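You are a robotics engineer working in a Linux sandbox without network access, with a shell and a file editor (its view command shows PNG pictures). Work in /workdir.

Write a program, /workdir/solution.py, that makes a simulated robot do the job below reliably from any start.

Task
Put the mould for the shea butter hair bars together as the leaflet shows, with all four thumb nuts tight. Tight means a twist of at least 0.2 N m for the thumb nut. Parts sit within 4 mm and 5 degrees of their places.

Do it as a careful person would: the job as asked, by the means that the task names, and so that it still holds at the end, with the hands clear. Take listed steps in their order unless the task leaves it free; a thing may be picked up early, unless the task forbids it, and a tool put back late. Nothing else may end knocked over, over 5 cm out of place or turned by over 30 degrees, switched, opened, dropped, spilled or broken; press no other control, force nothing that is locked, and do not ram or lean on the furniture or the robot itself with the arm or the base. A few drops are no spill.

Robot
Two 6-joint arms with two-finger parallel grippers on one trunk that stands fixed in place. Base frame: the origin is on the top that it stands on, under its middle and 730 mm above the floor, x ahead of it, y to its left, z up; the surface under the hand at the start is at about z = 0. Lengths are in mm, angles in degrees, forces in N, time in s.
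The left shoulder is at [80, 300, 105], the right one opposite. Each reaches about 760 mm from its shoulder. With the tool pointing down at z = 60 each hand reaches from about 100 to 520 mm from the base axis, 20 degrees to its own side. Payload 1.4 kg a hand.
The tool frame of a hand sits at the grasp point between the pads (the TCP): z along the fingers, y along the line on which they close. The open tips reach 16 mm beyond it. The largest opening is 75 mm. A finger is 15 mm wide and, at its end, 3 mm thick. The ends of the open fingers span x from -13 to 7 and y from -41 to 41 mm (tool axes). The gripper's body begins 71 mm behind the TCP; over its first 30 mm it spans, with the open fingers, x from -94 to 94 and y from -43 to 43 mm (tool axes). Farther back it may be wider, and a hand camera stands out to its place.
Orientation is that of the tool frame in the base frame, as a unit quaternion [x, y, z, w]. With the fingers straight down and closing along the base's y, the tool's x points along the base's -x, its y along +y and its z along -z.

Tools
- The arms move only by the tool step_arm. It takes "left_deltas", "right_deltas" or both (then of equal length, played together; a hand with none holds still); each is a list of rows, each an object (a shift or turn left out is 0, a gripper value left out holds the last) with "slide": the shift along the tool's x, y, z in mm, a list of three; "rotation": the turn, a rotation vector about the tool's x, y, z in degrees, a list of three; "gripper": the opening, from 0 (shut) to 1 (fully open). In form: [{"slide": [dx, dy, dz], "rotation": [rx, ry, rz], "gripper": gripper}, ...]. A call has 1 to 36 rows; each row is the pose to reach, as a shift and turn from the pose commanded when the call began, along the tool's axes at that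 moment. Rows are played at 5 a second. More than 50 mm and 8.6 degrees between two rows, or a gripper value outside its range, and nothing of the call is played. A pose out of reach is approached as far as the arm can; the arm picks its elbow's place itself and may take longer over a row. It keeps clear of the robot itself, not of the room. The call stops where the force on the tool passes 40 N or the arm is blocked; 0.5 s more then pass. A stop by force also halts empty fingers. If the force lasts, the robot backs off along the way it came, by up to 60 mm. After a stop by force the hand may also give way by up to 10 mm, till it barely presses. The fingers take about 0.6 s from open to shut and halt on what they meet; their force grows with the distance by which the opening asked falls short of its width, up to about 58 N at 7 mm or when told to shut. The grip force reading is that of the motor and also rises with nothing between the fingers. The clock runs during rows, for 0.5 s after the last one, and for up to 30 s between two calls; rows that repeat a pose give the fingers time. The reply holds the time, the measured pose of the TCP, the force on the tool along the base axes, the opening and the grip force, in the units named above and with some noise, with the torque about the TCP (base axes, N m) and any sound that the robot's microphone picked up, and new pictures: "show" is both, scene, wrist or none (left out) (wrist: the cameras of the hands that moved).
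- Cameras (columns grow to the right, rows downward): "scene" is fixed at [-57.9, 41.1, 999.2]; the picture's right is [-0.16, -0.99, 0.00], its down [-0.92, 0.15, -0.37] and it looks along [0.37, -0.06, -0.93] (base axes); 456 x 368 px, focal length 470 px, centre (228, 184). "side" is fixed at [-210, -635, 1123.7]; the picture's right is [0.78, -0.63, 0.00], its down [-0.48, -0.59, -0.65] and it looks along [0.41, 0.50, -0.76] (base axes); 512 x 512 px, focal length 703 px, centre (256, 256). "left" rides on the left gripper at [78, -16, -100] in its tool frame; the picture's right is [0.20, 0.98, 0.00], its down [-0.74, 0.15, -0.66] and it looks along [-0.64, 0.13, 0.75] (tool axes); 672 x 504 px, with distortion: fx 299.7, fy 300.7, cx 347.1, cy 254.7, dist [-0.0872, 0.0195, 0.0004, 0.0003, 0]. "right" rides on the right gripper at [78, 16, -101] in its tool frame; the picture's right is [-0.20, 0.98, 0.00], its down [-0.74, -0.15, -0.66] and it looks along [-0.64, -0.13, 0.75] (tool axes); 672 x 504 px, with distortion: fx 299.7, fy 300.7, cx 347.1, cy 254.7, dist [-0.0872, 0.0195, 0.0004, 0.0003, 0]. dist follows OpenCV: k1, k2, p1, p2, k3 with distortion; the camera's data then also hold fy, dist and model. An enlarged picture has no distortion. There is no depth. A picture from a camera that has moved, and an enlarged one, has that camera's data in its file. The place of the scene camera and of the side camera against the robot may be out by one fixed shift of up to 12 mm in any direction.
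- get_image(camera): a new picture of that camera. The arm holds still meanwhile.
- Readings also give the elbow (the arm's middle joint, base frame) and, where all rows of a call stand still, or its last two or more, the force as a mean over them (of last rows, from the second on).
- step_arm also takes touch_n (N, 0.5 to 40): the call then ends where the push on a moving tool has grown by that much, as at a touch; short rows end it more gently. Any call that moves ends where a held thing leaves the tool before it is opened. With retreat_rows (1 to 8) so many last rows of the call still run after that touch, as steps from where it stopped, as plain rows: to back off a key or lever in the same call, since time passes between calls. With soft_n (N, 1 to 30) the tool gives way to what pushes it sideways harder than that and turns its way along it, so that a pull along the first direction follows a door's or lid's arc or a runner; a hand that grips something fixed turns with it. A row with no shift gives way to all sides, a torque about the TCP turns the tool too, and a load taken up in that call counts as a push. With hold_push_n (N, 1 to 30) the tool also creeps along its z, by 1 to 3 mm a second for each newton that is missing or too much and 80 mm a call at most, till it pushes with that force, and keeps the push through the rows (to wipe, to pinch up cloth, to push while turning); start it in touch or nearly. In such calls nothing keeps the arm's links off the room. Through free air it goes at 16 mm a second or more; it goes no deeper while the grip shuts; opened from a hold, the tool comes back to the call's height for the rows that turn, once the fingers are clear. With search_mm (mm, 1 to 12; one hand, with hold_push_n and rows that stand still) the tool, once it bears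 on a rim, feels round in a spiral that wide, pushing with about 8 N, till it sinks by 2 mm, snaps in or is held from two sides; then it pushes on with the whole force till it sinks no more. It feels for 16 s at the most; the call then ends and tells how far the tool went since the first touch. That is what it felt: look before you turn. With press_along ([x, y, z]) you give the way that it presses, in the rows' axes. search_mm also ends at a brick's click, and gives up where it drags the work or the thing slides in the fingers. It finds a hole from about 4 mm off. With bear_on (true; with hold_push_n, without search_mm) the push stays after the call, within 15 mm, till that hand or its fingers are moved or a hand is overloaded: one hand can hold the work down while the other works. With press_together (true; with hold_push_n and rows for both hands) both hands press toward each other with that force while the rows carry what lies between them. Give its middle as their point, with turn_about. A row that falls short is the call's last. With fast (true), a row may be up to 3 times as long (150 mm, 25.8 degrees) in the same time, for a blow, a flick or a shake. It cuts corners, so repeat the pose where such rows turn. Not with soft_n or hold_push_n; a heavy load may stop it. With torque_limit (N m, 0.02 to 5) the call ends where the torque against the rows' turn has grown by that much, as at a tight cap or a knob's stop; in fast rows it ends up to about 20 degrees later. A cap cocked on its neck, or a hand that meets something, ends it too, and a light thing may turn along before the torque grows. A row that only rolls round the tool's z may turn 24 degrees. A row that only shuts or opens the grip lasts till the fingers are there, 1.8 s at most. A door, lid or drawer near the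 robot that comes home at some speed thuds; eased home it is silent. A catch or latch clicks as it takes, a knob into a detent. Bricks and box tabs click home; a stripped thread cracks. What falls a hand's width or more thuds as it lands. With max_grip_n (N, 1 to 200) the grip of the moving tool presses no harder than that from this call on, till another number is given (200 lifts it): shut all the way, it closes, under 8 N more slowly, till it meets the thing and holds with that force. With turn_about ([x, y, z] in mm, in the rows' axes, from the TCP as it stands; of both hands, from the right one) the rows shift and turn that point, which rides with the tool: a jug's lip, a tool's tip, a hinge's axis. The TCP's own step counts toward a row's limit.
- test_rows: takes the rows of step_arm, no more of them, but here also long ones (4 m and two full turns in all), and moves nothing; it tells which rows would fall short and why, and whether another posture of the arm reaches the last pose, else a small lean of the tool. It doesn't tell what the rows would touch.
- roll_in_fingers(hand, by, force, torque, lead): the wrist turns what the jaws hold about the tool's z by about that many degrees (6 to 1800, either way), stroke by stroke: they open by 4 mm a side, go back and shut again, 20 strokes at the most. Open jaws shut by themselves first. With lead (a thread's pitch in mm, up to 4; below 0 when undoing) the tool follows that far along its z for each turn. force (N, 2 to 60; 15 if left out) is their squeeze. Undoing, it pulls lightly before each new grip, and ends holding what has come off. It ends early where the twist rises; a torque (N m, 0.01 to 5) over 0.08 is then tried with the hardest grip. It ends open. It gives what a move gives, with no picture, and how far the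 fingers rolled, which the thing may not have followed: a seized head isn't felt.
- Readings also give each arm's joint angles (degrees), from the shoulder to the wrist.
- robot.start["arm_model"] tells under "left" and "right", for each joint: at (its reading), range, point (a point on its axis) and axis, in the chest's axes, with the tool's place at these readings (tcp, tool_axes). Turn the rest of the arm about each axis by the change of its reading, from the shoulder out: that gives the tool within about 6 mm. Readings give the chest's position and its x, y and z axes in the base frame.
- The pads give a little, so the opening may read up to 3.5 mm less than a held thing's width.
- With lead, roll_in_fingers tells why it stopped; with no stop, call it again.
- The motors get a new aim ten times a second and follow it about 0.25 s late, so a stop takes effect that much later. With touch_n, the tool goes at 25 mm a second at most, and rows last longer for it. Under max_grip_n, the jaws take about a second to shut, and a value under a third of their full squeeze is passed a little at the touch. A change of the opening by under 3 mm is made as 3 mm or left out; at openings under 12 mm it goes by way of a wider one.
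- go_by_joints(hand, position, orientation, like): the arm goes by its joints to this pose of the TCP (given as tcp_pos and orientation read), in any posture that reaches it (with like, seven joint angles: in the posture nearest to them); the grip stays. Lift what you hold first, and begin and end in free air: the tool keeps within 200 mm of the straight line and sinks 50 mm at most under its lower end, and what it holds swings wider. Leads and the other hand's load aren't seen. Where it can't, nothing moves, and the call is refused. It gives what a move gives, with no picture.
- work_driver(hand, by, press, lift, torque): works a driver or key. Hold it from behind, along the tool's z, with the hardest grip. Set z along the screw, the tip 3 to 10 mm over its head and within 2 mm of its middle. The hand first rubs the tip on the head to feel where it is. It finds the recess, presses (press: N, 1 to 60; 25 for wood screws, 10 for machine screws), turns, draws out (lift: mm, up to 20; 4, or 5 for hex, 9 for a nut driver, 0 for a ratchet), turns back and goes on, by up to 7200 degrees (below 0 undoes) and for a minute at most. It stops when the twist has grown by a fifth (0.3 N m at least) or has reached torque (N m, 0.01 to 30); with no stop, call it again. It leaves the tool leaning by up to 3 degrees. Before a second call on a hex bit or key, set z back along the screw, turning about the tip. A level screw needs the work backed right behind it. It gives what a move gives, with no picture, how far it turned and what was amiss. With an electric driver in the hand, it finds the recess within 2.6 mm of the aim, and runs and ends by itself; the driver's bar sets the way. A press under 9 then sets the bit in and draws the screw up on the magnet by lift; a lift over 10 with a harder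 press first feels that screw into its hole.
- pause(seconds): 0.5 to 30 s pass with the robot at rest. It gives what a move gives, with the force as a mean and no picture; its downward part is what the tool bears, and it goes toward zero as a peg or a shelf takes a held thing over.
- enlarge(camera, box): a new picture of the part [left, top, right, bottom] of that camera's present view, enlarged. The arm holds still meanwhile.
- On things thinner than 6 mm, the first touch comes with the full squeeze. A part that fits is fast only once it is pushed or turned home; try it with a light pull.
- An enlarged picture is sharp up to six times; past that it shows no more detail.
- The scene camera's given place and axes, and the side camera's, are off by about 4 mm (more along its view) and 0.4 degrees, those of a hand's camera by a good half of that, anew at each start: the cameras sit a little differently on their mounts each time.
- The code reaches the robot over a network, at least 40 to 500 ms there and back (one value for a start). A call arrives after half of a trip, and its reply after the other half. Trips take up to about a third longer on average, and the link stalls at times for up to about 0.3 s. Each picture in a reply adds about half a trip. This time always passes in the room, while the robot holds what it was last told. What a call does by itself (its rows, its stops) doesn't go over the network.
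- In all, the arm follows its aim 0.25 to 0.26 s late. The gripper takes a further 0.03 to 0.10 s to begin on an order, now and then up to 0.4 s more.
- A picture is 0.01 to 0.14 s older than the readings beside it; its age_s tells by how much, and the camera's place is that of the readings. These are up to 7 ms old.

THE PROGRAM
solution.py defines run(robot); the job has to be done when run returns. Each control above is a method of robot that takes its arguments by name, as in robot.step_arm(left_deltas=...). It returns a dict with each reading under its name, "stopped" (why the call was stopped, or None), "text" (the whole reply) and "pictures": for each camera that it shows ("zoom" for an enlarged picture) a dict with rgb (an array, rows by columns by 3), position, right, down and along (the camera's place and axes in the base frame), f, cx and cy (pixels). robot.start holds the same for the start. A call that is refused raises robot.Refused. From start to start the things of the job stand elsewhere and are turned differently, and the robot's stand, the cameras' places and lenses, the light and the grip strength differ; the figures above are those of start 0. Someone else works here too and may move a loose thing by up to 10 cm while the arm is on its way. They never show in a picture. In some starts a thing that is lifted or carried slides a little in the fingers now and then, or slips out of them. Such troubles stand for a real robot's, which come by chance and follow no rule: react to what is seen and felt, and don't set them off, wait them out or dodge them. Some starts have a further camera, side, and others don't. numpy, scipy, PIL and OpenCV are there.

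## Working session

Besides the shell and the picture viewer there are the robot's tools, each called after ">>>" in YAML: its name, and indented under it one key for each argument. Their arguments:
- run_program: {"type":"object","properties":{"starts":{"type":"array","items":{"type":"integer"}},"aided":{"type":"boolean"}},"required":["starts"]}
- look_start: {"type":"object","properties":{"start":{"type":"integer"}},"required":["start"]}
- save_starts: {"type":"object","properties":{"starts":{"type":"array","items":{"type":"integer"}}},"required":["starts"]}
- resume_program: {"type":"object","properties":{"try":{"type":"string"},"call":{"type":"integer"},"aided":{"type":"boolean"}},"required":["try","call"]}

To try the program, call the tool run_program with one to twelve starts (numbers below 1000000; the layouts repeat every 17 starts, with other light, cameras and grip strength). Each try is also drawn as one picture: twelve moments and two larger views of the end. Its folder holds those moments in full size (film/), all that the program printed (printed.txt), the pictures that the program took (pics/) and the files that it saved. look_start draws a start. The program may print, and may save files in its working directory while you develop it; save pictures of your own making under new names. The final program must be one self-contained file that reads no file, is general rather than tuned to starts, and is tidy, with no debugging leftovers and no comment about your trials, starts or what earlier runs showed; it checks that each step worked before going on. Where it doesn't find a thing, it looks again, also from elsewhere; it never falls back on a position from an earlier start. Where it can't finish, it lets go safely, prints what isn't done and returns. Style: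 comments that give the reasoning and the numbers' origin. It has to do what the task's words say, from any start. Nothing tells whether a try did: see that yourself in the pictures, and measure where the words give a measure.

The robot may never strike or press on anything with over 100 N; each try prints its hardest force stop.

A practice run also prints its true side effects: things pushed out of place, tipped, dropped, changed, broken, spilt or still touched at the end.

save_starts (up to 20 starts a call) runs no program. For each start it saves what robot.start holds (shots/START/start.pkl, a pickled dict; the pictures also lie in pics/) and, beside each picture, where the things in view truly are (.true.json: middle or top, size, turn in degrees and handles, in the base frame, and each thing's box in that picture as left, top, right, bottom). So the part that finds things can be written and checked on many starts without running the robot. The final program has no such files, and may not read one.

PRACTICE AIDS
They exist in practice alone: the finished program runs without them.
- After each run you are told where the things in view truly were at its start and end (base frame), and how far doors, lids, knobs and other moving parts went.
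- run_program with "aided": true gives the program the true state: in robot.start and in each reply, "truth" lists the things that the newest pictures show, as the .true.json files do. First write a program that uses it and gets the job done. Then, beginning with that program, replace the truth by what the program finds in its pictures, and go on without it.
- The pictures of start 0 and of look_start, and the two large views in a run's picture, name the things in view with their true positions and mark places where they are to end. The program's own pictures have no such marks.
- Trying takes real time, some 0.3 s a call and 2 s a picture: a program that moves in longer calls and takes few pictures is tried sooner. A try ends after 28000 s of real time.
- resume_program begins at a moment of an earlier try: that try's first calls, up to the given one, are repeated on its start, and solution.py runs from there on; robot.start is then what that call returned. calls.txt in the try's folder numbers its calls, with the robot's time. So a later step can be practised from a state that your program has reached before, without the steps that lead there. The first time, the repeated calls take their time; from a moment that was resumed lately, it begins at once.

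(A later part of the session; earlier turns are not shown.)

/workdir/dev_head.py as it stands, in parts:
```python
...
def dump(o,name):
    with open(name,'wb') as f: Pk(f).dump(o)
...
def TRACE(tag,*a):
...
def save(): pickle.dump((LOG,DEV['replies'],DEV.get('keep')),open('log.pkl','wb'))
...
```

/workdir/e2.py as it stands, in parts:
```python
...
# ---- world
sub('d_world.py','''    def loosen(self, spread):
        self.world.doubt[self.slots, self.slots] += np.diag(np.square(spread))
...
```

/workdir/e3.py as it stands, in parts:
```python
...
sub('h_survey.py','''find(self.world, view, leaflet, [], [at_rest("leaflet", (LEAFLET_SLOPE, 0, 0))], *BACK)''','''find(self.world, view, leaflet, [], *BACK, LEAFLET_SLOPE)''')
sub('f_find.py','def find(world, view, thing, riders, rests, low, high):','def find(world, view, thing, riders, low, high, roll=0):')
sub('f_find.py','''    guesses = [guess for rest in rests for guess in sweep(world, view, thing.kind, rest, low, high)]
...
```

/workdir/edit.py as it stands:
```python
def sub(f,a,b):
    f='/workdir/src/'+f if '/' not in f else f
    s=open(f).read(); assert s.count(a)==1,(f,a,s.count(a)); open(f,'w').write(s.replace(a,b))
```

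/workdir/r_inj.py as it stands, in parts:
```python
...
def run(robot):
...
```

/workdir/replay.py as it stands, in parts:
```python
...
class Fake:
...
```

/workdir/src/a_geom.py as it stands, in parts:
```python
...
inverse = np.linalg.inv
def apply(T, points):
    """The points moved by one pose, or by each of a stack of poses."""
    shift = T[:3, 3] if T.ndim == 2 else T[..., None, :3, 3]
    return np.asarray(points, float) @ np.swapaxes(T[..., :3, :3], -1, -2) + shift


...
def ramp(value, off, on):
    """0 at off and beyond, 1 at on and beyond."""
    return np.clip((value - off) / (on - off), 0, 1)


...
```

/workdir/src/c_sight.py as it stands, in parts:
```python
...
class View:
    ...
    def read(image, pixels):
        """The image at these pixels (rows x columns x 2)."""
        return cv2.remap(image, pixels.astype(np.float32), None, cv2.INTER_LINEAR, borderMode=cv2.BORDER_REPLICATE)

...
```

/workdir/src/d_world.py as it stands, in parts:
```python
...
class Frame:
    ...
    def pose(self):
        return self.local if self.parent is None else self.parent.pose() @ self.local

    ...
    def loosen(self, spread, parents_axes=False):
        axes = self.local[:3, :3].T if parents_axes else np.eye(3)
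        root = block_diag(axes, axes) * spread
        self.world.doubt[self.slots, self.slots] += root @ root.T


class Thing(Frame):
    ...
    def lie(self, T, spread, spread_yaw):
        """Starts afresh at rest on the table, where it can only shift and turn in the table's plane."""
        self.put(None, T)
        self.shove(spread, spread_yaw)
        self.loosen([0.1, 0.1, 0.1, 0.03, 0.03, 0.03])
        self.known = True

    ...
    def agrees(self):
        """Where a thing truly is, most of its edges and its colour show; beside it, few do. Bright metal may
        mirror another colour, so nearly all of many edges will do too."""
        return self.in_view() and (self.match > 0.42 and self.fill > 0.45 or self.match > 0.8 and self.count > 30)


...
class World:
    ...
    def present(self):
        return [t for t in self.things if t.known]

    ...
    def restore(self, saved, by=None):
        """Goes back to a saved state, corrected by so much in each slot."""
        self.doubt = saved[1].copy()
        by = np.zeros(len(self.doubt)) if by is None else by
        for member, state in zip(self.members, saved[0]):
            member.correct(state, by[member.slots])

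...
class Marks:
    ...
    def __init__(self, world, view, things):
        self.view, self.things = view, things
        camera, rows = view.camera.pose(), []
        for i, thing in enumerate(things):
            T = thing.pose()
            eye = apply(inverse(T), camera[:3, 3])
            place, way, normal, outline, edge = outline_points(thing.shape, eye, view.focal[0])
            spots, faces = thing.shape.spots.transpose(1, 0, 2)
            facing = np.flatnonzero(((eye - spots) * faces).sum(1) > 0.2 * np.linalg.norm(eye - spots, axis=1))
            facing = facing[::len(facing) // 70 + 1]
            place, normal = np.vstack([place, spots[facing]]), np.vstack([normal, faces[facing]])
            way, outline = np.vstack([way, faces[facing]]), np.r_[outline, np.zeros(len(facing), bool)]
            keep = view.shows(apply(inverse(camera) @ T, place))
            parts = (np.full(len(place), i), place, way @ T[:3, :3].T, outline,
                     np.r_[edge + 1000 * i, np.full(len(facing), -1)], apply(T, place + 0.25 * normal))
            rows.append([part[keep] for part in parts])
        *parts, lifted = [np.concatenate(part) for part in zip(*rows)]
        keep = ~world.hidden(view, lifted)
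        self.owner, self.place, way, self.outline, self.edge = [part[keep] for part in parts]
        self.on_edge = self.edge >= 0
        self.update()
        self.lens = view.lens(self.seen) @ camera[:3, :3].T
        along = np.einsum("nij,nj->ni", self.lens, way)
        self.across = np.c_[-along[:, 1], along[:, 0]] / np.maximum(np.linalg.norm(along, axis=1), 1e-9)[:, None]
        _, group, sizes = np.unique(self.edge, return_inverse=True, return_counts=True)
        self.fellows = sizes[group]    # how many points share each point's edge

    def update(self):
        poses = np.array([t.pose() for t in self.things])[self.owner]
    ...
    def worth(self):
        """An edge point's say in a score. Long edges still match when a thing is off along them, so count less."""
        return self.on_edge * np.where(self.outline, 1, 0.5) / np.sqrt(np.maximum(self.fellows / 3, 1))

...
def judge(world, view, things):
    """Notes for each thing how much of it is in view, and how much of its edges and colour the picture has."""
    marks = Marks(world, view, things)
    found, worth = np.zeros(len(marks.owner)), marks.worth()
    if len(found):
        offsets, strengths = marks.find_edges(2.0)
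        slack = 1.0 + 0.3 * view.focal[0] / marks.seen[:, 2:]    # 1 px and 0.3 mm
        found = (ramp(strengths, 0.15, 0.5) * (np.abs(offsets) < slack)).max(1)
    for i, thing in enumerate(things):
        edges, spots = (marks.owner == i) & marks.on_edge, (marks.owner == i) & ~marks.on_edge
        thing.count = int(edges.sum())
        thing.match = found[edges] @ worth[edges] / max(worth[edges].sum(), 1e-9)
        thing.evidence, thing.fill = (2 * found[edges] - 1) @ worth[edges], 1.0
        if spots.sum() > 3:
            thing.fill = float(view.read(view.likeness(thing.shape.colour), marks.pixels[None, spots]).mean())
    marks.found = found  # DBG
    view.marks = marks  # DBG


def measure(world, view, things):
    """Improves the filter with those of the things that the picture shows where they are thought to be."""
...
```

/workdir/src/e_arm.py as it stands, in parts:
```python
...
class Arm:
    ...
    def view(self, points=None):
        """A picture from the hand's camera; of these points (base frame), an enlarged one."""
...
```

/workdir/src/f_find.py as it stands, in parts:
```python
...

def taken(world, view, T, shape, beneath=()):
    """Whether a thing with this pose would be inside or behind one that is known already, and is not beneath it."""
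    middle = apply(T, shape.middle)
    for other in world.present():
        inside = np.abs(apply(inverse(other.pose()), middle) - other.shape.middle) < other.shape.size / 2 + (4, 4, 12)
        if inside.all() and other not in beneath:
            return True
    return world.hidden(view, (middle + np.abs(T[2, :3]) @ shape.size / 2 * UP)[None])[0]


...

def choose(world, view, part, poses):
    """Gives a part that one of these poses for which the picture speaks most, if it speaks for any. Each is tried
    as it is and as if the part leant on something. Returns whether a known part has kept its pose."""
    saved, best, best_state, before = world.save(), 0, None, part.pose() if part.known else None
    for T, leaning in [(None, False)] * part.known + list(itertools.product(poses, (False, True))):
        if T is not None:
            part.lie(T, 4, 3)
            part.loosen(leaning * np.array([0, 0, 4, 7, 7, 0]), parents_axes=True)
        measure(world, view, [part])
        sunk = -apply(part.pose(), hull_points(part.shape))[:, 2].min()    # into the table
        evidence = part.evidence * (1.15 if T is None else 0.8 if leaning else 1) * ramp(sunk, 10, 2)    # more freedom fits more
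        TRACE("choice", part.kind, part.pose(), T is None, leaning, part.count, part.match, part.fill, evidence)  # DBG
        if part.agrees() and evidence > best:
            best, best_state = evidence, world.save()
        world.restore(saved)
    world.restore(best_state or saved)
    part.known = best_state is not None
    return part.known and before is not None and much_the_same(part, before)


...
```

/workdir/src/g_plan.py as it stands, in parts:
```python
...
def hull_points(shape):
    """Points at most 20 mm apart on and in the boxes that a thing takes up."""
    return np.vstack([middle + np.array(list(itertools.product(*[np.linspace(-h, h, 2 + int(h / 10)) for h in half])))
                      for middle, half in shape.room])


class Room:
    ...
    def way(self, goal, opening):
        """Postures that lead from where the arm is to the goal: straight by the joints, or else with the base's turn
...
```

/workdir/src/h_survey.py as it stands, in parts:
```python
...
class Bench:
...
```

```bash
cd /workdir; cat src/b_shapes.py; grep -v "  view\|in hand\|test_rows" runs/019_start7/log.txt | cut -c1-220 | sed -n 1,60p
```

```text
# ----------------------------------------------------------------------------------------------
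# The shapes of the things. Each has its origin in the middle of its underside, x along its length.
# The sizes are measured on close pictures of the parts.
# ----------------------------------------------------------------------------------------------
PLATE, FEET = (233.8, 141.5, 14.1), 2.5    # the plate's height includes its feet
STUD_X, STUD_Y, STUD_TOP, STUD_RADIUS = 97.45, 55.25, 80.9, 2.7
THREAD_FOOT = 69.5                # the studs are bright and threaded from here up
HOLE_RADIUS = 3.55
WALL, END, LONG, CROSS = (222.0, 19.85, 45.0), (96.0, 8.0, 45.0), (166.0, 3.05, 44.0), (96.0, 3.05, 60.0)
CELL, END_X = 40.85, 84.3         # from the middle of the mould to the outer cross dividers and to the end walls
BAR, NUT, BLOCK = (134.0, 27.8, 14.0), (26.2, 26.2, 15.2), (212.0, 184.2, 15.8)
HUB, HUB_RADIUS = 5.5, 7.3        # a nut's knurled disc stands this high on its narrower hub
LEAFLET, LEAFLET_SLOPE = (420.0, 297.0, 3.0), 62.0    # an A3 board on an easel
# The block has a slot every 36 mm, whose floor is 5 mm above the table.
RACK = [(kind, flat_pose(36 * i - 90, 0, 5, -90)) for i, kind in enumerate(["cross"] * 3 + ["end"] * 2 + ["long"])]
FLOOR = PLATE[2]
RIM = FLOOR + WALL[2]
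# The leaflet's steps with the places on the base. The walls' grooves (at their -y) face inward.
STEPS = {
    "wall": [flat_pose(0, side * STUD_Y, FLOOR, 90 - 90 * side) for side in (1, -1)],
    "end": [flat_pose(side * END_X, 0, FLOOR, -90 * side) for side in (1, -1)],
    "long": [flat_pose(0, 0, FLOOR, 0)],
    "cross": [flat_pose(x, 0, FLOOR, 90) for x in (0, -CELL, CELL)],
    "bar": [flat_pose(side * STUD_X, 0, RIM, 90) for side in (1, -1)],
    "nut": [flat_pose(x, y, RIM + BAR[2], 0) for x in (-STUD_X, STUD_X) for y in (-STUD_Y, STUD_Y)]}
NAMES = {"base": "base", "wall": "long wall", "end": "end wall", "long": "long divider", "cross": "cross divider",
         "bar": "clamp bar", "nut": "thumb nut", "block": "slotted block"}


def box_planes(low, high):
    """A box as the planes [normal, offset] that bound it: inside, normal . p <= offset."""
    return np.c_[np.vstack([np.eye(3), -np.eye(3)]), np.r_[high, -np.array(low, float)]]


def post_planes(x, y, radius, foot, top):
    a = np.radians(np.arange(0, 360, 36.0))
    sides = np.c_[np.cos(a), np.sin(a), 0 * a, radius + x * np.cos(a) + y * np.sin(a)]
    return np.vstack([sides, [0, 0, 1, top], [0, 0, -1, -foot]])


def hull_planes(corners):
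    return np.unique(np.round(ConvexHull(corners).equations, 6), axis=0) * [1, 1, 1, -1]


def stacked(solids):
    """Convex solids in one array; those with fewer planes repeat their first."""
    most = max(len(s) for s in solids)
    return np.array([np.vstack([s] + [s[:1]] * (most - len(s))) for s in solids])


def rectangle(length, width):
    return [(-length / 2, -width / 2), (length / 2, -width / 2), (length / 2, width / 2), (-length / 2, width / 2)]


def prism_edges(outline, axis, low, high):
    """Edges as start, end and the normals of the two faces that meet there. The outline runs
    anticlockwise, in (x, y) for the axis z and in (x, z) for the axis y."""
    u, v, w = np.eye(3)[[0, 1, 2] if axis == "z" else [0, 2, 1]]
    corners = [a * u + b * v for a, b in outline]
    sides = list(zip(corners, corners[1:] + corners[:1]))
    ways = [unit(b - a) for a, b in sides]
    normals = [(d @ v) * u - (d @ u) * v for d in ways]
    edges = []
    for i, (a, b) in enumerate(sides):
        edges += [(a + low * w, b + low * w, normals[i], -w), (a + high * w, b + high * w, normals[i], w)]
        if ways[i - 1] @ normals[i] > 0.5:    # a hollow corner shows no edge
            edges.append((a + low * w, a + high * w, normals[i - 1], normals[i]))
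    return edges


class Shape:
    """What a camera can see of a thing, what the thing hides, and the room that it takes."""

    def __init__(self, colour, size):
        self.colour, self.size = colour, np.array(size)
        self.middle = self.size * UP / 2
        self.edges = []
        self.rims = []       # level circles: x, y, z, radius, a post's "end" or "foot" or a "hole", facing up (1) or down
        self.posts = []      # upright cylinders: x, y, radius, foot, top
        self.spots = []      # points on the faces, with their normals
        self.notches = []    # the middles of the grooves' mouths
        self.solids = []
        self.room = [(self.middle, self.size / 2)]    # boxes as middle and half size

    def box(self, low, high):
        """Adds a solid box with spots on its faces."""
        self.solids.append(box_planes(low, high))
        spacing = max(8.0, self.size[1] / 10)
        grid = [np.linspace(a, b, 2 * max(1, int((b - a) / spacing)) + 1)[1::2] for a, b in zip(low, high)]
        for axis in range(3):
            for side, at in ((-1, low[axis]), (1, high[axis])):
                face = [[at] if i == axis else grid[i] for i in range(3)]
                self.spots += [(p, side * np.eye(3)[axis]) for p in itertools.product(*face)]

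    def finish(self):
        self.edges = np.array(self.edges, float).reshape(-1, 4, 3)
        self.spots = np.array(self.spots, float).reshape(-1, 2, 3)
        self.solids = stacked(self.solids)
        self.bounds = box_planes(np.min([m - h for m, h in self.room], 0), np.max([m + h for m, h in self.room], 0))
        return self


def holes(hole_x, high):
    return [(x, 0, z, HOLE_RADIUS, "hole", up) for x in (-hole_x, hole_x) for z, up in ((high, 1), (0, -1))] if hole_x else []


def slab(colour, size, hole_x=None, feet=0.0):
    shape = Shape(colour, size)
    shape.edges = prism_edges(rectangle(*size[:2]), "z", feet, size[2])
    shape.box(shape.middle - shape.size / 2 + feet * UP, shape.middle + shape.size / 2)
    shape.rims = holes(hole_x, size[2])
    return shape


def grooved_wall(colour, size, grooves, hole_x=None):
    """A wall with upright grooves (middle, width) in its face at -y; they are 4.6 deep and flare by 1.3 at the top."""
    length, thick, high = size
    front, floor = -thick / 2, 4.6 - thick / 2

    def outline(flare):
        corners = rectangle(length, thick)
        notches = [(x + side * (width / 2 + flare), y) for x, width in grooves
                   for side, y in ((-1, front), (-1, floor), (1, floor), (1, front))]
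        return prism_edges(corners[:1] + notches + corners[1:], "z", 0, high)

    shape = Shape(colour, size)
    shape.edges = [wide if wide[3][2] > 0 else narrow for narrow, wide in zip(outline(0), outline(1.3))]
    shape.box((-length / 2, floor, 0), (length / 2, thick / 2, high))
    ends = [-length / 2] + [x + side * width / 2 for x, width in grooves for side in (-1, 1)] + [length / 2]
    for a, b in zip(ends[::2], ends[1::2]):
        shape.box((a, front, 0), (b, floor, high))
    shape.rims = holes(hole_x, high)
    shape.notches = [(x, front + 2, high) for x, _ in grooves]
    return shape


def sheet(colour, size, right_half, boxes):
    """An upright sheet from the right half of its outline in (x, z), filled by boxes (x0, x1, z0, z1)."""
    shape, half = Shape(colour, size), size[1] / 2
    shape.edges = prism_edges(right_half + [(-x, z) for x, z in right_half[::-1]], "y", -half, half)
    for x0, x1, z0, z1 in boxes:
        shape.box((x0, -half, z0), (x1, half, z1))
    return shape


def base_shape():
    shape = slab("grey", PLATE, feet=FEET)
    for x, y in itertools.product((-STUD_X, STUD_X), (-STUD_Y, STUD_Y)):
        shape.posts.append((x, y, STUD_RADIUS, PLATE[2], STUD_TOP - 1))
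        shape.rims += [(x, y, STUD_TOP - 1.4, STUD_RADIUS, "end", 1)]    # below the tip's chamfer
        shape.rims += [(x, y, z, STUD_RADIUS, "foot", 1) for z in (THREAD_FOOT, PLATE[2] + 0.05)]
        shape.solids.append(post_planes(x, y, STUD_RADIUS, PLATE[2], STUD_TOP))
        shape.room.append((np.array([x, y, STUD_TOP / 2]), np.array([STUD_RADIUS, STUD_RADIUS, STUD_TOP / 2])))
    return shape


def long_shape():
    """Three slots, 4 wide and chamfered by 2, reach from the top down to a height of 21."""
    end, _, high = LONG
    slot = [(4, high), (2, high - 2), (2, 21), (-2, 21), (-2, high - 2), (-4, high)]
    ribs = [(-end / 2, -CELL - 2), (2 - CELL, -2), (2, CELL - 2), (CELL + 2, end / 2)]
    return sheet("grey", LONG, [(end / 2, 0), (end / 2, high)] + [(CELL + x, z) for x, z in slot] + slot[:3],
                 [(-end / 2, end / 2, 0, 21)] + [(a, b, 21, high) for a, b in ribs])


def cross_shape():
    """One slot reaches from below up to 22.5; a tab, 32 wide, stands on the shoulders, which are 44 high."""
    end, top = CROSS[0] / 2, CROSS[2]
    shape = sheet("gold", CROSS, [(2, 22.5), (2, 2), (4, 0), (end, 0), (end, 44), (16, 44), (16, top - 4), (12, top)],
                  [(-end, -2, 0, 22.5), (2, end, 0, 22.5), (-end, end, 22.5, 44), (-16, 16, 44, top - 2)])
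    shape.room = [(22 * UP, np.array([end, 1.5, 22])), (top / 2 * UP, np.array([16, 1.5, top / 2]))]
    return shape


def nut_shape():
    shape, radius, high = Shape("gold", NUT), NUT[0] / 2, NUT[2]
    shape.posts = [(0, 0, radius, HUB, high), (0, 0, HUB_RADIUS, 0, HUB)]
    shape.solids = [post_planes(0, 0, radius - 0.3, HUB, high), post_planes(0, 0, HUB_RADIUS - 0.3, 0, HUB)]
    shape.rims = [(0, 0, *rim) for rim in ((high, radius, "end", 1), (HUB, radius, "end", -1), (HUB, HUB_RADIUS, "foot", -1),
                                           (0, HUB_RADIUS, "end", -1), (high, 3.0, "hole", 1), (0, 3.0, "hole", -1))]
    for a in np.radians(np.arange(0, 360, 20)):
        out = np.array([math.cos(a), math.sin(a), 0])
        shape.spots += [(6.5 * out + high * UP, UP), (10.5 * out + high * UP, UP), (10.5 * out + HUB * UP, -UP),
                        (radius * out + (high + HUB) / 2 * UP, out)]
    return shape


def hand_shape(mirror):
    """The outline of the open hand as its own camera sees it, in the tool's frame: the back and the front of each
    finger, the rail, and a carriage on it. The right hand is the mirror image of the left."""
    lines = [[(7.2, -37.2, 16), (-9.1, -37.1, 13.7), (-46.1, -38.5, -39.8)],
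             [(7.3, -39.7, 16), (7.7, -44.5, -12.3), (8.5, -58.7, -47.9)],
             [(7.2, 37.4, 15.8), (-6.4, 37.6, 15.6), (-46.3, 37.5, -39.7)],
             [(7.5, 39.6, 16), (7.8, 44.2, -12), (8.2, 58.7, -47.8)],
             [(2.2, -32, -70.3), (2, 2, -70.2)], [(9.2, 10, -64), (8.9, 17, -63.8)]]
    shape = Shape("grey", (1, 1, 1))
    shape.edges = np.array([(a, b, (1, 0, 0), (-1, 0, 0)) for line in lines for a, b in zip(line, line[1:])]) * (1, mirror, 1)
    shape.solids = [box_planes((0, 0, 0), (0, 0, 0))]
    return shape


SHAPES = {kind: shape.finish() for kind, shape in {
    "base": base_shape(),
    "wall": grooved_wall("wood", WALL, [(-END_X, 9.2), (-CELL, 4), (0, 4), (CELL, 4), (END_X, 9.2)], STUD_X),
    "end": grooved_wall("brown", END, [(0, 4)]),
    "long": long_shape(),
    "cross": cross_shape(),
    "bar": slab("teal", BAR, STUD_Y),
    "nut": nut_shape(),
    "block": slab("warm", BLOCK),
    "leaflet": slab("bright", LEAFLET),
    "left": hand_shape(1),
    "right": hand_shape(-1)}.items()}
   0    0.0 mount [  79.   -15.9 -100.8] match 0.99
   0    0.0 mount [ 76.5  18.2 -98.7] match 0.99
  10   25.7 plan long right cost 1.7 spot 0 margin 6 grasp [-22.   0.  44.] [ 0.  0. -1.]
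  10   25.7 CHECKPOINT long ['280412', '106356'] 53
  10   25.7 plan long right cost 1.7 spot 0 margin 6 grasp [-22.   0.  44.] [ 0.  0. -1.]
  16   59.4 near [-3.2  0.8  2.5] [0.1 0.7 0. ]
  18   63.5 at grasp [-0.   0.8  2.2] [-0.2 -0.1 -0.1]
  22   78.2 INJECT drop long [ 415.2 -314.3  128.6] True
  24   82.6 TROUBLE injected
  24   82.6 CHECKPOINT long ['280412', '179936'] 118
  25   82.6 DROPPED long at [ 413.5 -300.   128.7]
  31   98.1 close in long known True kept False at [ 469.5 -309.2    1.6] up [1.0, 0.05, -0.0] y [0.0, 0.0, 1.0]
  34  108.3 close in long known True kept True at [ 469.9 -308.5    1.6] up [1.0, 0.06, -0.0] y [0.0, -0.0, 1.0]
  34  108.3 CHECKPOINT long ['280412', '170104'] 166
  34  108.3 fetch long right cost 6.2 grasp [18. 16. 22.] [ 0. -1. -0.]
  38  122.9 near [-0.7 -2.7  0.8] [ 0.3  0.1 -0.2]
  40  126.3 at grasp [ 0.9 -0.3  0.1] [ 0.1 -0.1 -0.2]
  43  135.5 CHECKPOINT long ['280412', '176220'] 196
  45  138.9 meeting first [ 8.5  8.7 11.1 11.9 12.5 23.1 25.5 28.  28.2 28.3 28.4 29.3 32.4 32.5 37.7 40.8 42.5 42.7 61.5]
  45  138.9 meeting cost 7.2 of which grasp 5.2 at [256.3  -2.8 173.6] up [0.35, 0.73, 0.59] grasp [-12.6  -0.   45.5] [-0.3  0.  -0.9]
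  49  150.6 reach across 110.0 off [-3.   9.6 -5.2] 1.1 match 0.87
  51  153.7 reach across 110.0 off [-4.5  0.5 -1.5] 0.4 match 0.87
  52  153.7 reach across 65 off [ -4.3   0.8 -47.4] 0.3 match 0.91
  54  160.6 reach across 65 off [-0.3  3.8 -2.7] 0.7 match 0.93
  55  160.6 reach across 35 off [ -0.3   3.9 -33. ] 0.7 match 0.96
  57  166.2 reach across 35 off [-0.3  0.  -0.7] 1.4 match 0.93
  58  166.2 reach across 0 off [ -0.2  -0.  -35.7] 1.4 match 0.91
  60  171.8 reach across 0 off [-0.7  0.6 -0.5] 0.4 match 0.94
  63  182.4 CHECKPOINT long ['280412', '164604'] 292
  73  213.0 plan wall left cost 2.2 spot 0 margin 6 grasp [ 4.7 -0.  42. ] [-0.2  0.  -1. ]
  73  213.0 CHECKPOINT wall ['280412', '176828'] 344
  73  213.0 plan wall left cost 2.2 spot 0 margin 6 grasp [ 4.7 -0.  42. ] [-0.2  0.  -1. ]
  78  226.4 near [ 0.2 -0.5  0. ] [ 0.2 -0.  -0. ]
  80  230.9 at grasp [-0.9  0.3 -1.1] [ 0.1  0.2 -0. ]
  85  249.5 INJECT drop wall [430.2 341.1 134.5] True
  87  253.8 TROUBLE injected
  87  253.8 CHECKPOINT wall ['280412', '169884'] 400
  88  253.8 DROPPED wall at [430.7 343.4 136.4]
  92  263.2 close in wall known True kept False at [430.3 346.4  10. ] up [-0.15, -0.99, 0.0] y [0.0, -0.0, -1.0]
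  95  273.9 close in wall known True kept False at [430.8 346.8   9.8] up [0.15, 0.99, -0.0] y [0.0, -0.0, 1.0]
  98  286.5 close in wall known True kept False at [351.  184.6  25.5] up [0.01, -0.01, 1.0] y [1.0, -0.09, -0.01]
 101  298.9 close in wall known True kept True at [352.7 183.2  23.3] up [-0.0, -0.0, 1.0] y [1.0, -0.1, 0.0]
 101  298.9 CHECKPOINT wall ['280412', '186048'] 489
 101  298.9 plan wall left cost 7.3 spot 0 margin 6 grasp [-7.4  0.  42.5] [ 0.3  0.  -0.9]
 106  316.0 near [ 0.1  1.5 -0.9] [ 0.1  0.1 -0. ]
 108  320.6 at grasp [-0.6 -0.5 -0.7] [-0.1 -0.   0. ]
 114  334.3 line up [-1.  -3.4  0.1] [-3.8 -3.1  0.2] height 49.4 worst 4.00 leeway 19.0
 117  339.8 line up [-0.5  0.6 -0. ] [ 0.2 -0.1 -0.1] height 4.9 worst 0.98 leeway 19.4
 118  345.0 nudge [0.18, -0.01, -0.07] left [0.07, -0.04, 0.33, -0.41, 0.08, 0.03] trail [[1.38, 0.6, 0.06, -0.48], [1.05, 0.35, 0.0, -0.24], [0.95, -0.02, -0.12, -0.07]]
 120  345.0 line up [ 0.9 -0.9 -0. ] [-0.  -0.4 -0. ] height 4.7 worst 1.35 leeway 19.2
 121  350.1 nudge [-0.26, 0.02, -0.03] left [-0.03, 0.02, 0.9, -1.17, -0.1, 0.29] trail [[1.35, 0.59, -0.06, -0.56], [1.04, 0.35, 0.03, -0.25], [0.95, -0.02, -0.11, -0.07]]
 123  350.1 line up [ 0.9 -1.6 -0. ] [-0.4 -0.5  0.2] height 9.1 worst 2.27 leeway 19.1
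 124  355.2 nudge [-0.38, -0.03, 0.28] left [-0.11, 0.03, -0.32, -0.03, -0.15, -0.25] trail [[1.3, 0.57, -0.39, -0.74], [1.04, 0.35, -0.0, -0.24], [0.93, -0.02, -0.02, -0.07]]
 126  355.2 line up [ 0.9 -1.4 -0. ] [-0.4 -0.4 -0.2] height 7.8 worst 2.02 leeway 19.1
 127  360.4 nudge [-0.31, -0.07, -0.18] left [0.04, 0.06, 0.43, -0.51, 0.06, 0.25] trail [[1.3, 0.57, -0.4, -0.75], [1.05, 0.34, -0.05, -0.24], [0.94, -0.02, -0.09, -0.07]]
 129  360.4 line up [ 0.  -0.7 -0. ] [-0.3 -0.4  0.1] height 10.3 worst 0.88 leeway 19.1
 132  365.2 dipped -4.1 [-0.7 -0.1 61.3]
 135  373.0 lowered [ 0.2 -0.1  0.6] 0.8
 139  380.1 placed [-0.  -0.1  0.5] [ 0.1  0.1 -0.1] match 0.96
 142  388.4 plan cross right cost 0.4 spot 0 margin 6 grasp [-2.  0. 63.] [ 0.  0. -1.]
```

```bash
cd /workdir; cat src/c_sight.py; cat edit.py
```

```text
# ----------------------------------------------------------------------------------------------
# Seeing: the shapes' edges are laid over a picture and pulled onto the edges found there.
# ----------------------------------------------------------------------------------------------
def blocked(eye, points, solids):
    """Which points lie behind one of these convex solids, as seen from eye (all in one frame)."""
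    normals, offsets = solids[..., :3].reshape(-1, 3), solids[..., 3].ravel()
    room = (offsets - normals @ eye).astype(np.float32)
    rate = ((points - eye) @ normals.T).astype(np.float32)
    rate[np.abs(rate) < 1e-6] = 1e-6
    at = room / rate
    dims = (len(points),) + solids.shape[:2]
    enter = np.where(rate < 0, at, 0).reshape(dims).max(2)
    leave = np.where(rate > 0, at, 1).reshape(dims).min(2)
    return (enter < np.minimum(leave, 1)).any(1)


# Brightness, red against green and yellow against blue: some edges show in the hue alone.
OPPONENT = np.array([[0.33, 0.34, 0.33], [0.9, -0.9, 0.0], [0.35, 0.35, -0.7]], np.float32).T
DIRECTIONS = 8
CONTRAST = 0.028    # an edge counts half where the picture changes by this share of its brightness per pixel


def direction_bin(across):
    return np.round(np.arctan2(across[..., 1], across[..., 0]) * DIRECTIONS / math.pi).astype(int) % DIRECTIONS


class View:
    """One picture with its lens. camera is the frame that it was taken from."""

    def __init__(self, picture, camera):
        self.camera = camera
        self.rgb = picture["rgb"]
        self.height, self.width = self.rgb.shape[:2]
        self.focal = np.array([picture["f"], picture.get("fy", picture["f"])])
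        self.centre = np.array([picture["cx"], picture["cy"]]) - 0.5    # the first pixel's middle is at 0.5
        self.dist = np.array(picture.get("dist", np.zeros(5)), float)
        self.smooth = cv2.GaussianBlur(self.rgb.astype(np.float32), (0, 0), 0.7)
        self.kept = {}
        self.ordinal = picture.get("ordinal")  # DBG

    def project(self, points):
        """Pixels of points given in the camera's frame."""
        xy = points[..., :2] / np.maximum(points[..., 2:], 1.0)
        if self.dist.any():
            k1, k2, p1, p2, k3 = self.dist
            x, y = xy[..., 0], xy[..., 1]
            r2 = x * x + y * y
            scale = 1 + r2 * (k1 + r2 * (k2 + r2 * k3))
            xy = np.stack([x * scale + 2 * p1 * x * y + p2 * (r2 + 2 * x * x),
                           y * scale + p1 * (r2 + 2 * y * y) + 2 * p2 * x * y], -1)
        return xy * self.focal + self.centre

    def lens(self, points):
        """How the pixel (2) moves with each point (3) of the camera's frame."""
        at = self.project(points)
        return np.stack([(self.project(points + 0.01 * e) - at) / 0.01 for e in np.eye(3)], -1)

    def shows(self, points, margin=4):
        u = self.project(points)
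        inside = (u > margin).all(-1) & (u < [self.width - 1 - margin, self.height - 1 - margin]).all(-1)
        return inside & (points[..., 2] > 20)

    @staticmethod
    def read(image, pixels):
        """The image at these pixels (rows x columns x 2)."""
        return cv2.remap(image, pixels.astype(np.float32), None, cv2.INTER_LINEAR, borderMode=cv2.BORDER_REPLICATE)

    def likeness(self, colour):
        """How well each pixel has this colour, from 0 to 1. The limits lie midway between the colours that
        the parts and the table have in these cameras; ratios to green change little with the light."""
        if "hue" not in self.kept:
            logs = np.log(self.smooth + 4)
            self.kept["hue"] = logs[..., 0] - logs[..., 1], logs[..., 2] - logs[..., 1], logs[..., 1].copy()
        if colour not in self.kept:
            red, blue, light = self.kept["hue"]
            orange = red + 0.35 * blue    # 0 for yellow, brass and the table, 0.16 for wood, 0.27 for the end walls
            self.kept[colour] = {
                "teal": lambda: ramp(red, -0.03, -0.2) * ramp(blue, 0.3, 0.15),
                "wood": lambda: ramp(red, 0.15, 0.24) * ramp(orange, 0.05, 0.11) * ramp(blue, -0.05, -0.15),
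                "brown": lambda: ramp(red, 0.18, 0.28) * ramp(orange, 0.13, 0.2) * ramp(light, 4.8, 4.4),
                "gold": lambda: ramp(blue, -0.36, -0.55) * ramp(orange, 0.16, 0.08),
                "warm": lambda: ramp(red, 0.15, 0.24) * ramp(blue, -0.05, -0.15),
                "grey": lambda: ramp(red, -0.2, -0.08) * ramp(red, 0.3, 0.2) * ramp(blue, -0.55, -0.38),
                "bright": lambda: self.likeness("grey") * ramp(light - np.median(light), 0.1, 0.3),
            }[colour]().astype(np.float32)
        return self.kept[colour]

    def maps(self, colours, reach):
        """Shrunken maps that answer to an edge of each direction within reach pixels, and then one for each
        colour, with the factor that they are shrunk by."""
        if "edges" not in self.kept:
            image = self.smooth @ OPPONENT
            gx, gy = cv2.Sobel(image, -1, 1, 0, scale=1 / 8), cv2.Sobel(image, -1, 0, 1, scale=1 / 8)
            xx, xy, yy = [cv2.transform(a, np.ones((1, 3))) for a in (gx * gx, gx * gy, gy * gy)]
            square = (xx + yy) / (image[..., 0] + 40) ** 2
            strength = (255 * square / (square + CONTRAST ** 2)).astype(np.uint8)
            below = (np.arctan2(2 * xy, xx - yy) * (DIRECTIONS / math.tau) + DIRECTIONS).astype(np.uint8) % DIRECTIONS
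            self.kept["edges"] = [strength * ((below == b) | (below == (b - 1) % DIRECTIONS)) for b in range(DIRECTIONS)]
        shrink = max(1, int(reach / 1.5))
        window = np.ones((2 * int(0.7 * reach) + 1,) * 2, np.uint8)
        layers = [cv2.dilate(edges, window)[::shrink, ::shrink] / np.float32(255) for edges in self.kept["edges"]]
        layers += [self.likeness(colour)[::shrink, ::shrink] for colour in colours]
        layers = np.array([cv2.GaussianBlur(layer, (0, 0), 0.6 * reach / shrink) for layer in layers])
        layers[:DIRECTIONS] -= 0.7 * layers[:DIRECTIONS].mean(0)    # print and clutter have edges of all directions
        layers[:, [0, -1], :] = layers[:, :, [0, -1]] = 0
        return layers, shrink


def look_up(maps, layer, pixels):
    layers, shrink = maps
    at = np.clip(pixels / shrink + 0.5, 0, np.float32(layers.shape[:0:-1]) - 1).astype(np.int32)
    return layers[layer, at[..., 1], at[..., 0]]


def outline_points(shape, eye, focal):
    """Points, some 6 px apart, on those edges of a shape that face the eye (in the shape's frame): place,
    way, outward normal, whether the edge is part of the outline, and a number for each edge."""
    out = []
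    if len(shape.edges):
        a, b, n1, n2 = shape.edges.transpose(1, 0, 2)
        sight = eye - (a + b) / 2
        far = np.linalg.norm(sight, axis=1)
        facing = np.c_[(sight * n1).sum(1), (sight * n2).sum(1)] / far[:, None]
        pixels = focal * np.linalg.norm(cross(b - a, sight), axis=1) / far ** 2
        # A face seen almost edge-on has its two edges too close together to tell apart.
        keep = (facing.max(1) > 0.07) & ((facing.min(1) > 0.07) | (facing.min(1) < 0)) & (pixels > 4)
        counts = np.where(keep, np.clip(pixels / 6, 1, 60), 0).astype(int)
        which = np.repeat(np.arange(len(a)), counts)
        share = (np.arange(len(which)) - np.repeat(np.cumsum(counts) - counts, counts) + 0.5) / counts[which]
        way = (b - a)[which]
        out.append((a[which] + share[:, None] * way, way / np.linalg.norm(way, axis=1)[:, None],
                    (n1 + n2)[which], facing.min(1)[which] < 0, which))
    number = len(shape.edges)
    for x, y, z, radius, kind, up in shape.rims:
        sight = eye - (x, y, z)
        around = 2 * math.pi * radius * focal / np.linalg.norm(sight)
        a = np.linspace(0, 2 * math.pi, int(np.clip(around / 3.5, 8, 48)), endpoint=False)
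        outward = np.c_[np.cos(a), np.sin(a), 0 * a]
        side, face = outward @ sight > radius, np.full(len(a), up * sight[2] > 0)    # which of the two are seen
        keep = {"end": side | face, "foot": side & face, "hole": face}[kind] & (around > 12)
        out.append((((x, y, z) + radius * outward)[keep], np.c_[-np.sin(a), np.cos(a), 0 * a][keep],
                    (up * UP + (-outward if kind == "hole" else outward))[keep], ((kind != "end") | (side != face))[keep],
                    (number + np.arange(len(a)) * 4 // len(a))[keep]))
        number += 4
    for x, y, radius, foot, top in shape.posts:
        sight = eye - (x, y, (foot + top) / 2)
        level = max(np.linalg.norm(sight[:2]), 1e-6)
        count = int(min(40, focal * (top - foot) * level / (sight @ sight) / 6))
        for side in (-1, 1):
            if count and level > 2 * radius:
                a = math.atan2(sight[1], sight[0]) + side * math.acos(radius / level)
                outward = np.array([math.cos(a), math.sin(a), 0])
                heights = foot + (top - foot) * (np.arange(count) + 0.5) / count
                out.append(((x, y, 0) + radius * outward + heights[:, None] * UP, np.tile(UP, (count, 1)),
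                            np.tile(outward, (count, 1)), np.ones(count, bool), np.full(count, number)))
            number += 1
    return [np.concatenate(part) for part in zip(*out)]
def sub(f,a,b):
    f='/workdir/src/'+f if '/' not in f else f
    s=open(f).read(); assert s.count(a)==1,(f,a,s.count(a)); open(f,'w').write(s.replace(a,b))
```

```bash
cd /workdir; cp -r src old/src_019; python3 - <<'E'
from edit import sub
sub('d_world.py','''    marks.found = found  # DBG
    view.marks = marks  # DBG
''','''    marks.found = found
    view.marks = marks  # DBG
    return marks
''')
sub('d_world.py','''        self.fellows = sizes[group]    # how many points share each point's edge
''','''        self.fellows = sizes[group]    # how many points share each point's edge
        self.found = None              # once judged, how surely the picture has an edge at each point
''')
sub('f_find.py','''def taken(world, view, T, shape, beneath=()):
    """Whether a thing with this pose would be inside or behind one that is known already, and is not beneath it."""
    middle = apply(T, shape.middle)
    for other in world.present():
        inside = np.abs(apply(inverse(other.pose()), middle) - other.shape.middle) < other.shape.size / 2 + (4, 4, 12)
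        if inside.all() and other not in beneath:
            return True
    return world.hidden''','''def inside(point, thing, margin):
    return (np.abs(apply(inverse(thing.pose()), point) - thing.shape.middle) < thing.shape.size / 2 + margin).all()


def taken(world, view, T, shape, beneath=()):
    """Whether a thing with this pose would be inside or behind one that is known already, and is not beneath it."""
    middle = apply(T, shape.middle)
    if any(inside(middle, other, (4, 4, 12)) for other in world.present() if other not in beneath):
        return True
    return world.hidden''')
sub('f_find.py','''def choose(world, view, part, poses):
    """Gives a part that one of these poses for which the picture speaks most, if it speaks for any. Each is tried
    as it is and as if the part leant on something. Returns whether a known part has kept its pose."""
    saved, best, best_state, before = world.save(), 0, None, part.pose() if part.known else None
    for T, leaning in [(None, False)] * part.known + list(itertools.product(poses, (False, True))):
        if T is not None:
            part.lie(T, 4, 3)
            part.loosen(leaning * np.array([0, 0, 4, 7, 7, 0]), parents_axes=True)
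        measure(world, view, [part])
        sunk = -apply(part.pose(), hull_points(part.shape))[:, 2].min()    # into the table
        evidence = part.evidence * (1.15 if T is None else 0.8 if leaning else 1) * ramp(sunk, 10, 2)    # more freedom fits more
        TRACE("choice", part.kind, part.pose(), T is None, leaning, part.count, part.match, part.fill, evidence)  # DBG
        if part.agrees() and evidence > best:
            best, best_state = evidence, world.save()
        world.restore(saved)
''','''def own_evidence(marks, claimed):
    """The edges found for a part less those missed. Those that other things account for count neither way."""
    pixels, across = claimed.pixels[claimed.found > 0.5], claimed.across[claimed.found > 0.5]
    apart = marks.pixels[:, None] - pixels
    shared = (np.linalg.norm(apart, axis=2) < 8) & (np.abs((apart * across).sum(2)) < 2) & (np.abs(marks.across @ across.T) > 0.9)
    return (2 * marks.found - 1) * ~shared.any(1) @ marks.worth()


def choose(world, view, part, poses):
    """Gives a part that one of these poses for which the picture speaks most, if it speaks for any. Each is tried
    as it is and as if the part leant on something. Returns whether a known part has kept its pose."""
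    saved, best, best_state, before = world.save(), 0, None, part.pose() if part.known else None
    part.known = False
    others = world.present()
    claimed, part.known = judge(world, view, others), True
    for T, leaning in [(None, False)] * (before is not None) + list(itertools.product(poses, (False, True))):
        if T is not None:
            part.lie(T, 4, 3)
            part.loosen(leaning * np.array([0, 0, 4, 7, 7, 0]), parents_axes=True)
        measure(world, view, [part])
        if part.agrees() and not any(inside(part.middle(), twin, 1) for twin in others if twin.kind == part.kind):
            sunk = -apply(part.pose(), hull_points(part.shape))[:, 2].min()    # into the table
            trust = 1.15 if T is None else 0.8 if leaning else 1               # more freedom fits more
            evidence = own_evidence(judge(world, view, [part]), claimed) * trust * ramp(sunk, 10, 2)
            TRACE("choice", part.kind, part.pose(), T is None, leaning, part.count, part.match, part.fill, part.evidence, evidence)  # DBG
            if evidence > best:
                best, best_state = evidence, world.save()
        world.restore(saved)
''')
E
./build.sh r_inj.py
cat > t26.py <<'E'
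# replay a run with the OLD code up to each choose/find_lost, and evaluate the NEW choose on the same state
import sys,os
from replay import *
import subprocess
d=sys.argv[1]
old=''.join(open(f).read() for f in [sorted(glob.glob('old/src_019/a_*.py'))[0],'dev_head.py']+sorted(glob.glob('old/src_019/[b-z]_*.py'))+['r_inj.py'])
F=Fake(d,int(sys.argv[2]) if len(sys.argv)>2 else 10**9)
exec(old)
OUT=os.path.abspath('/workdir/snaps'); os.makedirs(OUT,exist_ok=True)
orig=Bench.find_lost
def fl(s,view,part,low,high):
    if view.camera in [a.camera for a in s.arms]:
        ov=s.overview; s.overview=None
        pic={'rgb':view.rgb,'f':view.focal[0],'fy':view.focal[1],'cx':view.centre[0]+.5,'cy':view.centre[1]+.5,'dist':view.dist}
        tr=[r[2].get('truth') for r in DEV['replies'] if r[2].get('truth')][-1]
        for a in s.arms: a.first_view.smooth=None; a.first_view.rgb=None; a.first_view.kept={}; a.first_view.marks=None
        dump((s,[a for a in s.arms if a.camera is view.camera][0],part,np.r_[(low+high)/2,0],pic,tr),OUT+'/%s_%04d.pkl'%(d.split('start')[1],DEV['calls']))
        s.overview=ov
    return orig(s,view,part,low,high)
Bench.find_lost=fl
tmp='/tmp/rp'+d.split('start')[1]; os.makedirs(tmp,exist_ok=True); os.chdir(tmp)
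DEV['keep']=[]
try: run(F)
except Diverged as e: print(d,'diverged',e)
E
ls runs | grep 019; (for s in 7 13 5; do OMP_NUM_THREADS=1 timeout 500 python3 t26.py runs/019_start$s; done > /tmp/a.txt 2>&1 &  for s in 4 6 1; do OMP_NUM_THREADS=1 timeout 500 python3 t26.py runs/019_start$s; done > /tmp/b.txt 2>&1; wait); cat /tmp/a.txt /tmp/b.txt; ls snaps
```

```text
built 2639
019_start0
019_start1
019_start11
019_start13
019_start14
019_start2
019_start3
019_start4
019_start5
019_start6
019_start7
019_start9
the long divider has left the right hand
long here done 5 t209 []
the long wall has left the left hand
wall away done 3 t380 []
the cross divider has left the right hand
cross away done 3 t509 []
calls 186 time 513.2 cpu 82
the end wall has left the left hand
end here NOT DONE 8 t115 ['no hand can take the end wall as it lies', 'no hand can take the end wall as it lies', 'no hand can take the end wall as it lies', 'no hand can take the end wall as it lies', 'no hand can take the end wall as it lies', 'no hand can take the end wall as it lies']
the clamp bar has left the left hand
bar away done 3 t239 []
the thumb nut has left the left hand
nut away done 3 t374 []
calls 127 time 378.6 cpu 52
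the end wall has left the right hand
end away done 5 t235 []
the clamp bar has left the left hand
bar away done 3 t335 []
the thumb nut has left the left hand
nut here done 3 t592 []
calls 212 time 595.9 cpu 93
the long wall has left the left hand
wall away done 3 t171 []
the cross divider has left the left hand
cross here done 3 t311 []
the thumb nut has left the left hand
nut away done 4 t685 ['what looked like the thumb nut from afar is not it']
calls 233 time 689.4 cpu 125
the thumb nut has left the left hand
nut here done 3 t171 []
the end wall has left the right hand
end away done 5 t360 []
the long divider has left the right hand
long away done 5 t521 []
calls 192 time 524.8 cpu 64
the end wall has left the left hand
end here NOT DONE 8 t114 ['no hand can bring the end to its place', 'no hand can bring the end to its place', 'no hand can bring the end to its place', 'no hand can bring the end to its place', 'no hand can bring the end to its place', 'no hand can bring the end to its place']
the clamp bar has left the left hand
bar away NOT DONE 8 t210 ['no hand can bring the bar to its place', 'no hand can bring the bar to its place', 'no hand can bring the bar to its place', 'no hand can bring the bar to its place', 'no hand can bring the bar to its place', 'no hand can bring the bar to its place']
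the thumb nut has left the left hand
nut away done 3 t324 []
calls 115 time 326.9 cpu 53
13_0032.pkl
13_0036.pkl
13_0057.pkl
13_0060.pkl
13_0099.pkl
13_0101.pkl
13_0104.pkl
13_0107.pkl
1_0029.pkl
1_0034.pkl
1_0037.pkl
1_0059.pkl
1_0064.pkl
1_0067.pkl
1_0070.pkl
1_0091.pkl
1_0095.pkl
4_0031.pkl
4_0034.pkl
4_0085.pkl
4_0088.pkl
4_0133.pkl
4_0138.pkl
4_0141.pkl
4_0143.pkl
4_0145.pkl
4_0148.pkl
4_0169.pkl
4_0171.pkl
4_0174.pkl
4_0200.pkl
4_0203.pkl
4_0206.pkl
4_0209.pkl
5_0032.pkl
5_0036.pkl
5_0039.pkl
5_0043.pkl
5_0099.pkl
5_0102.pkl
5_0143.pkl
5_0147.pkl
5_0151.pkl
5_0154.pkl
5_0157.pkl
5_0161.pkl
5_0178.pkl
5_0181.pkl
5_0184.pkl
5_0187.pkl
5_0189.pkl
5_0192.pkl
6_0034.pkl
6_0039.pkl
6_0087.pkl
6_0091.pkl
6_0151.pkl
6_0154.pkl
7_0030.pkl
7_0033.pkl
7_0091.pkl
7_0094.pkl
7_0097.pkl
7_0100.pkl
7_0161.pkl
7_0165.pkl
```

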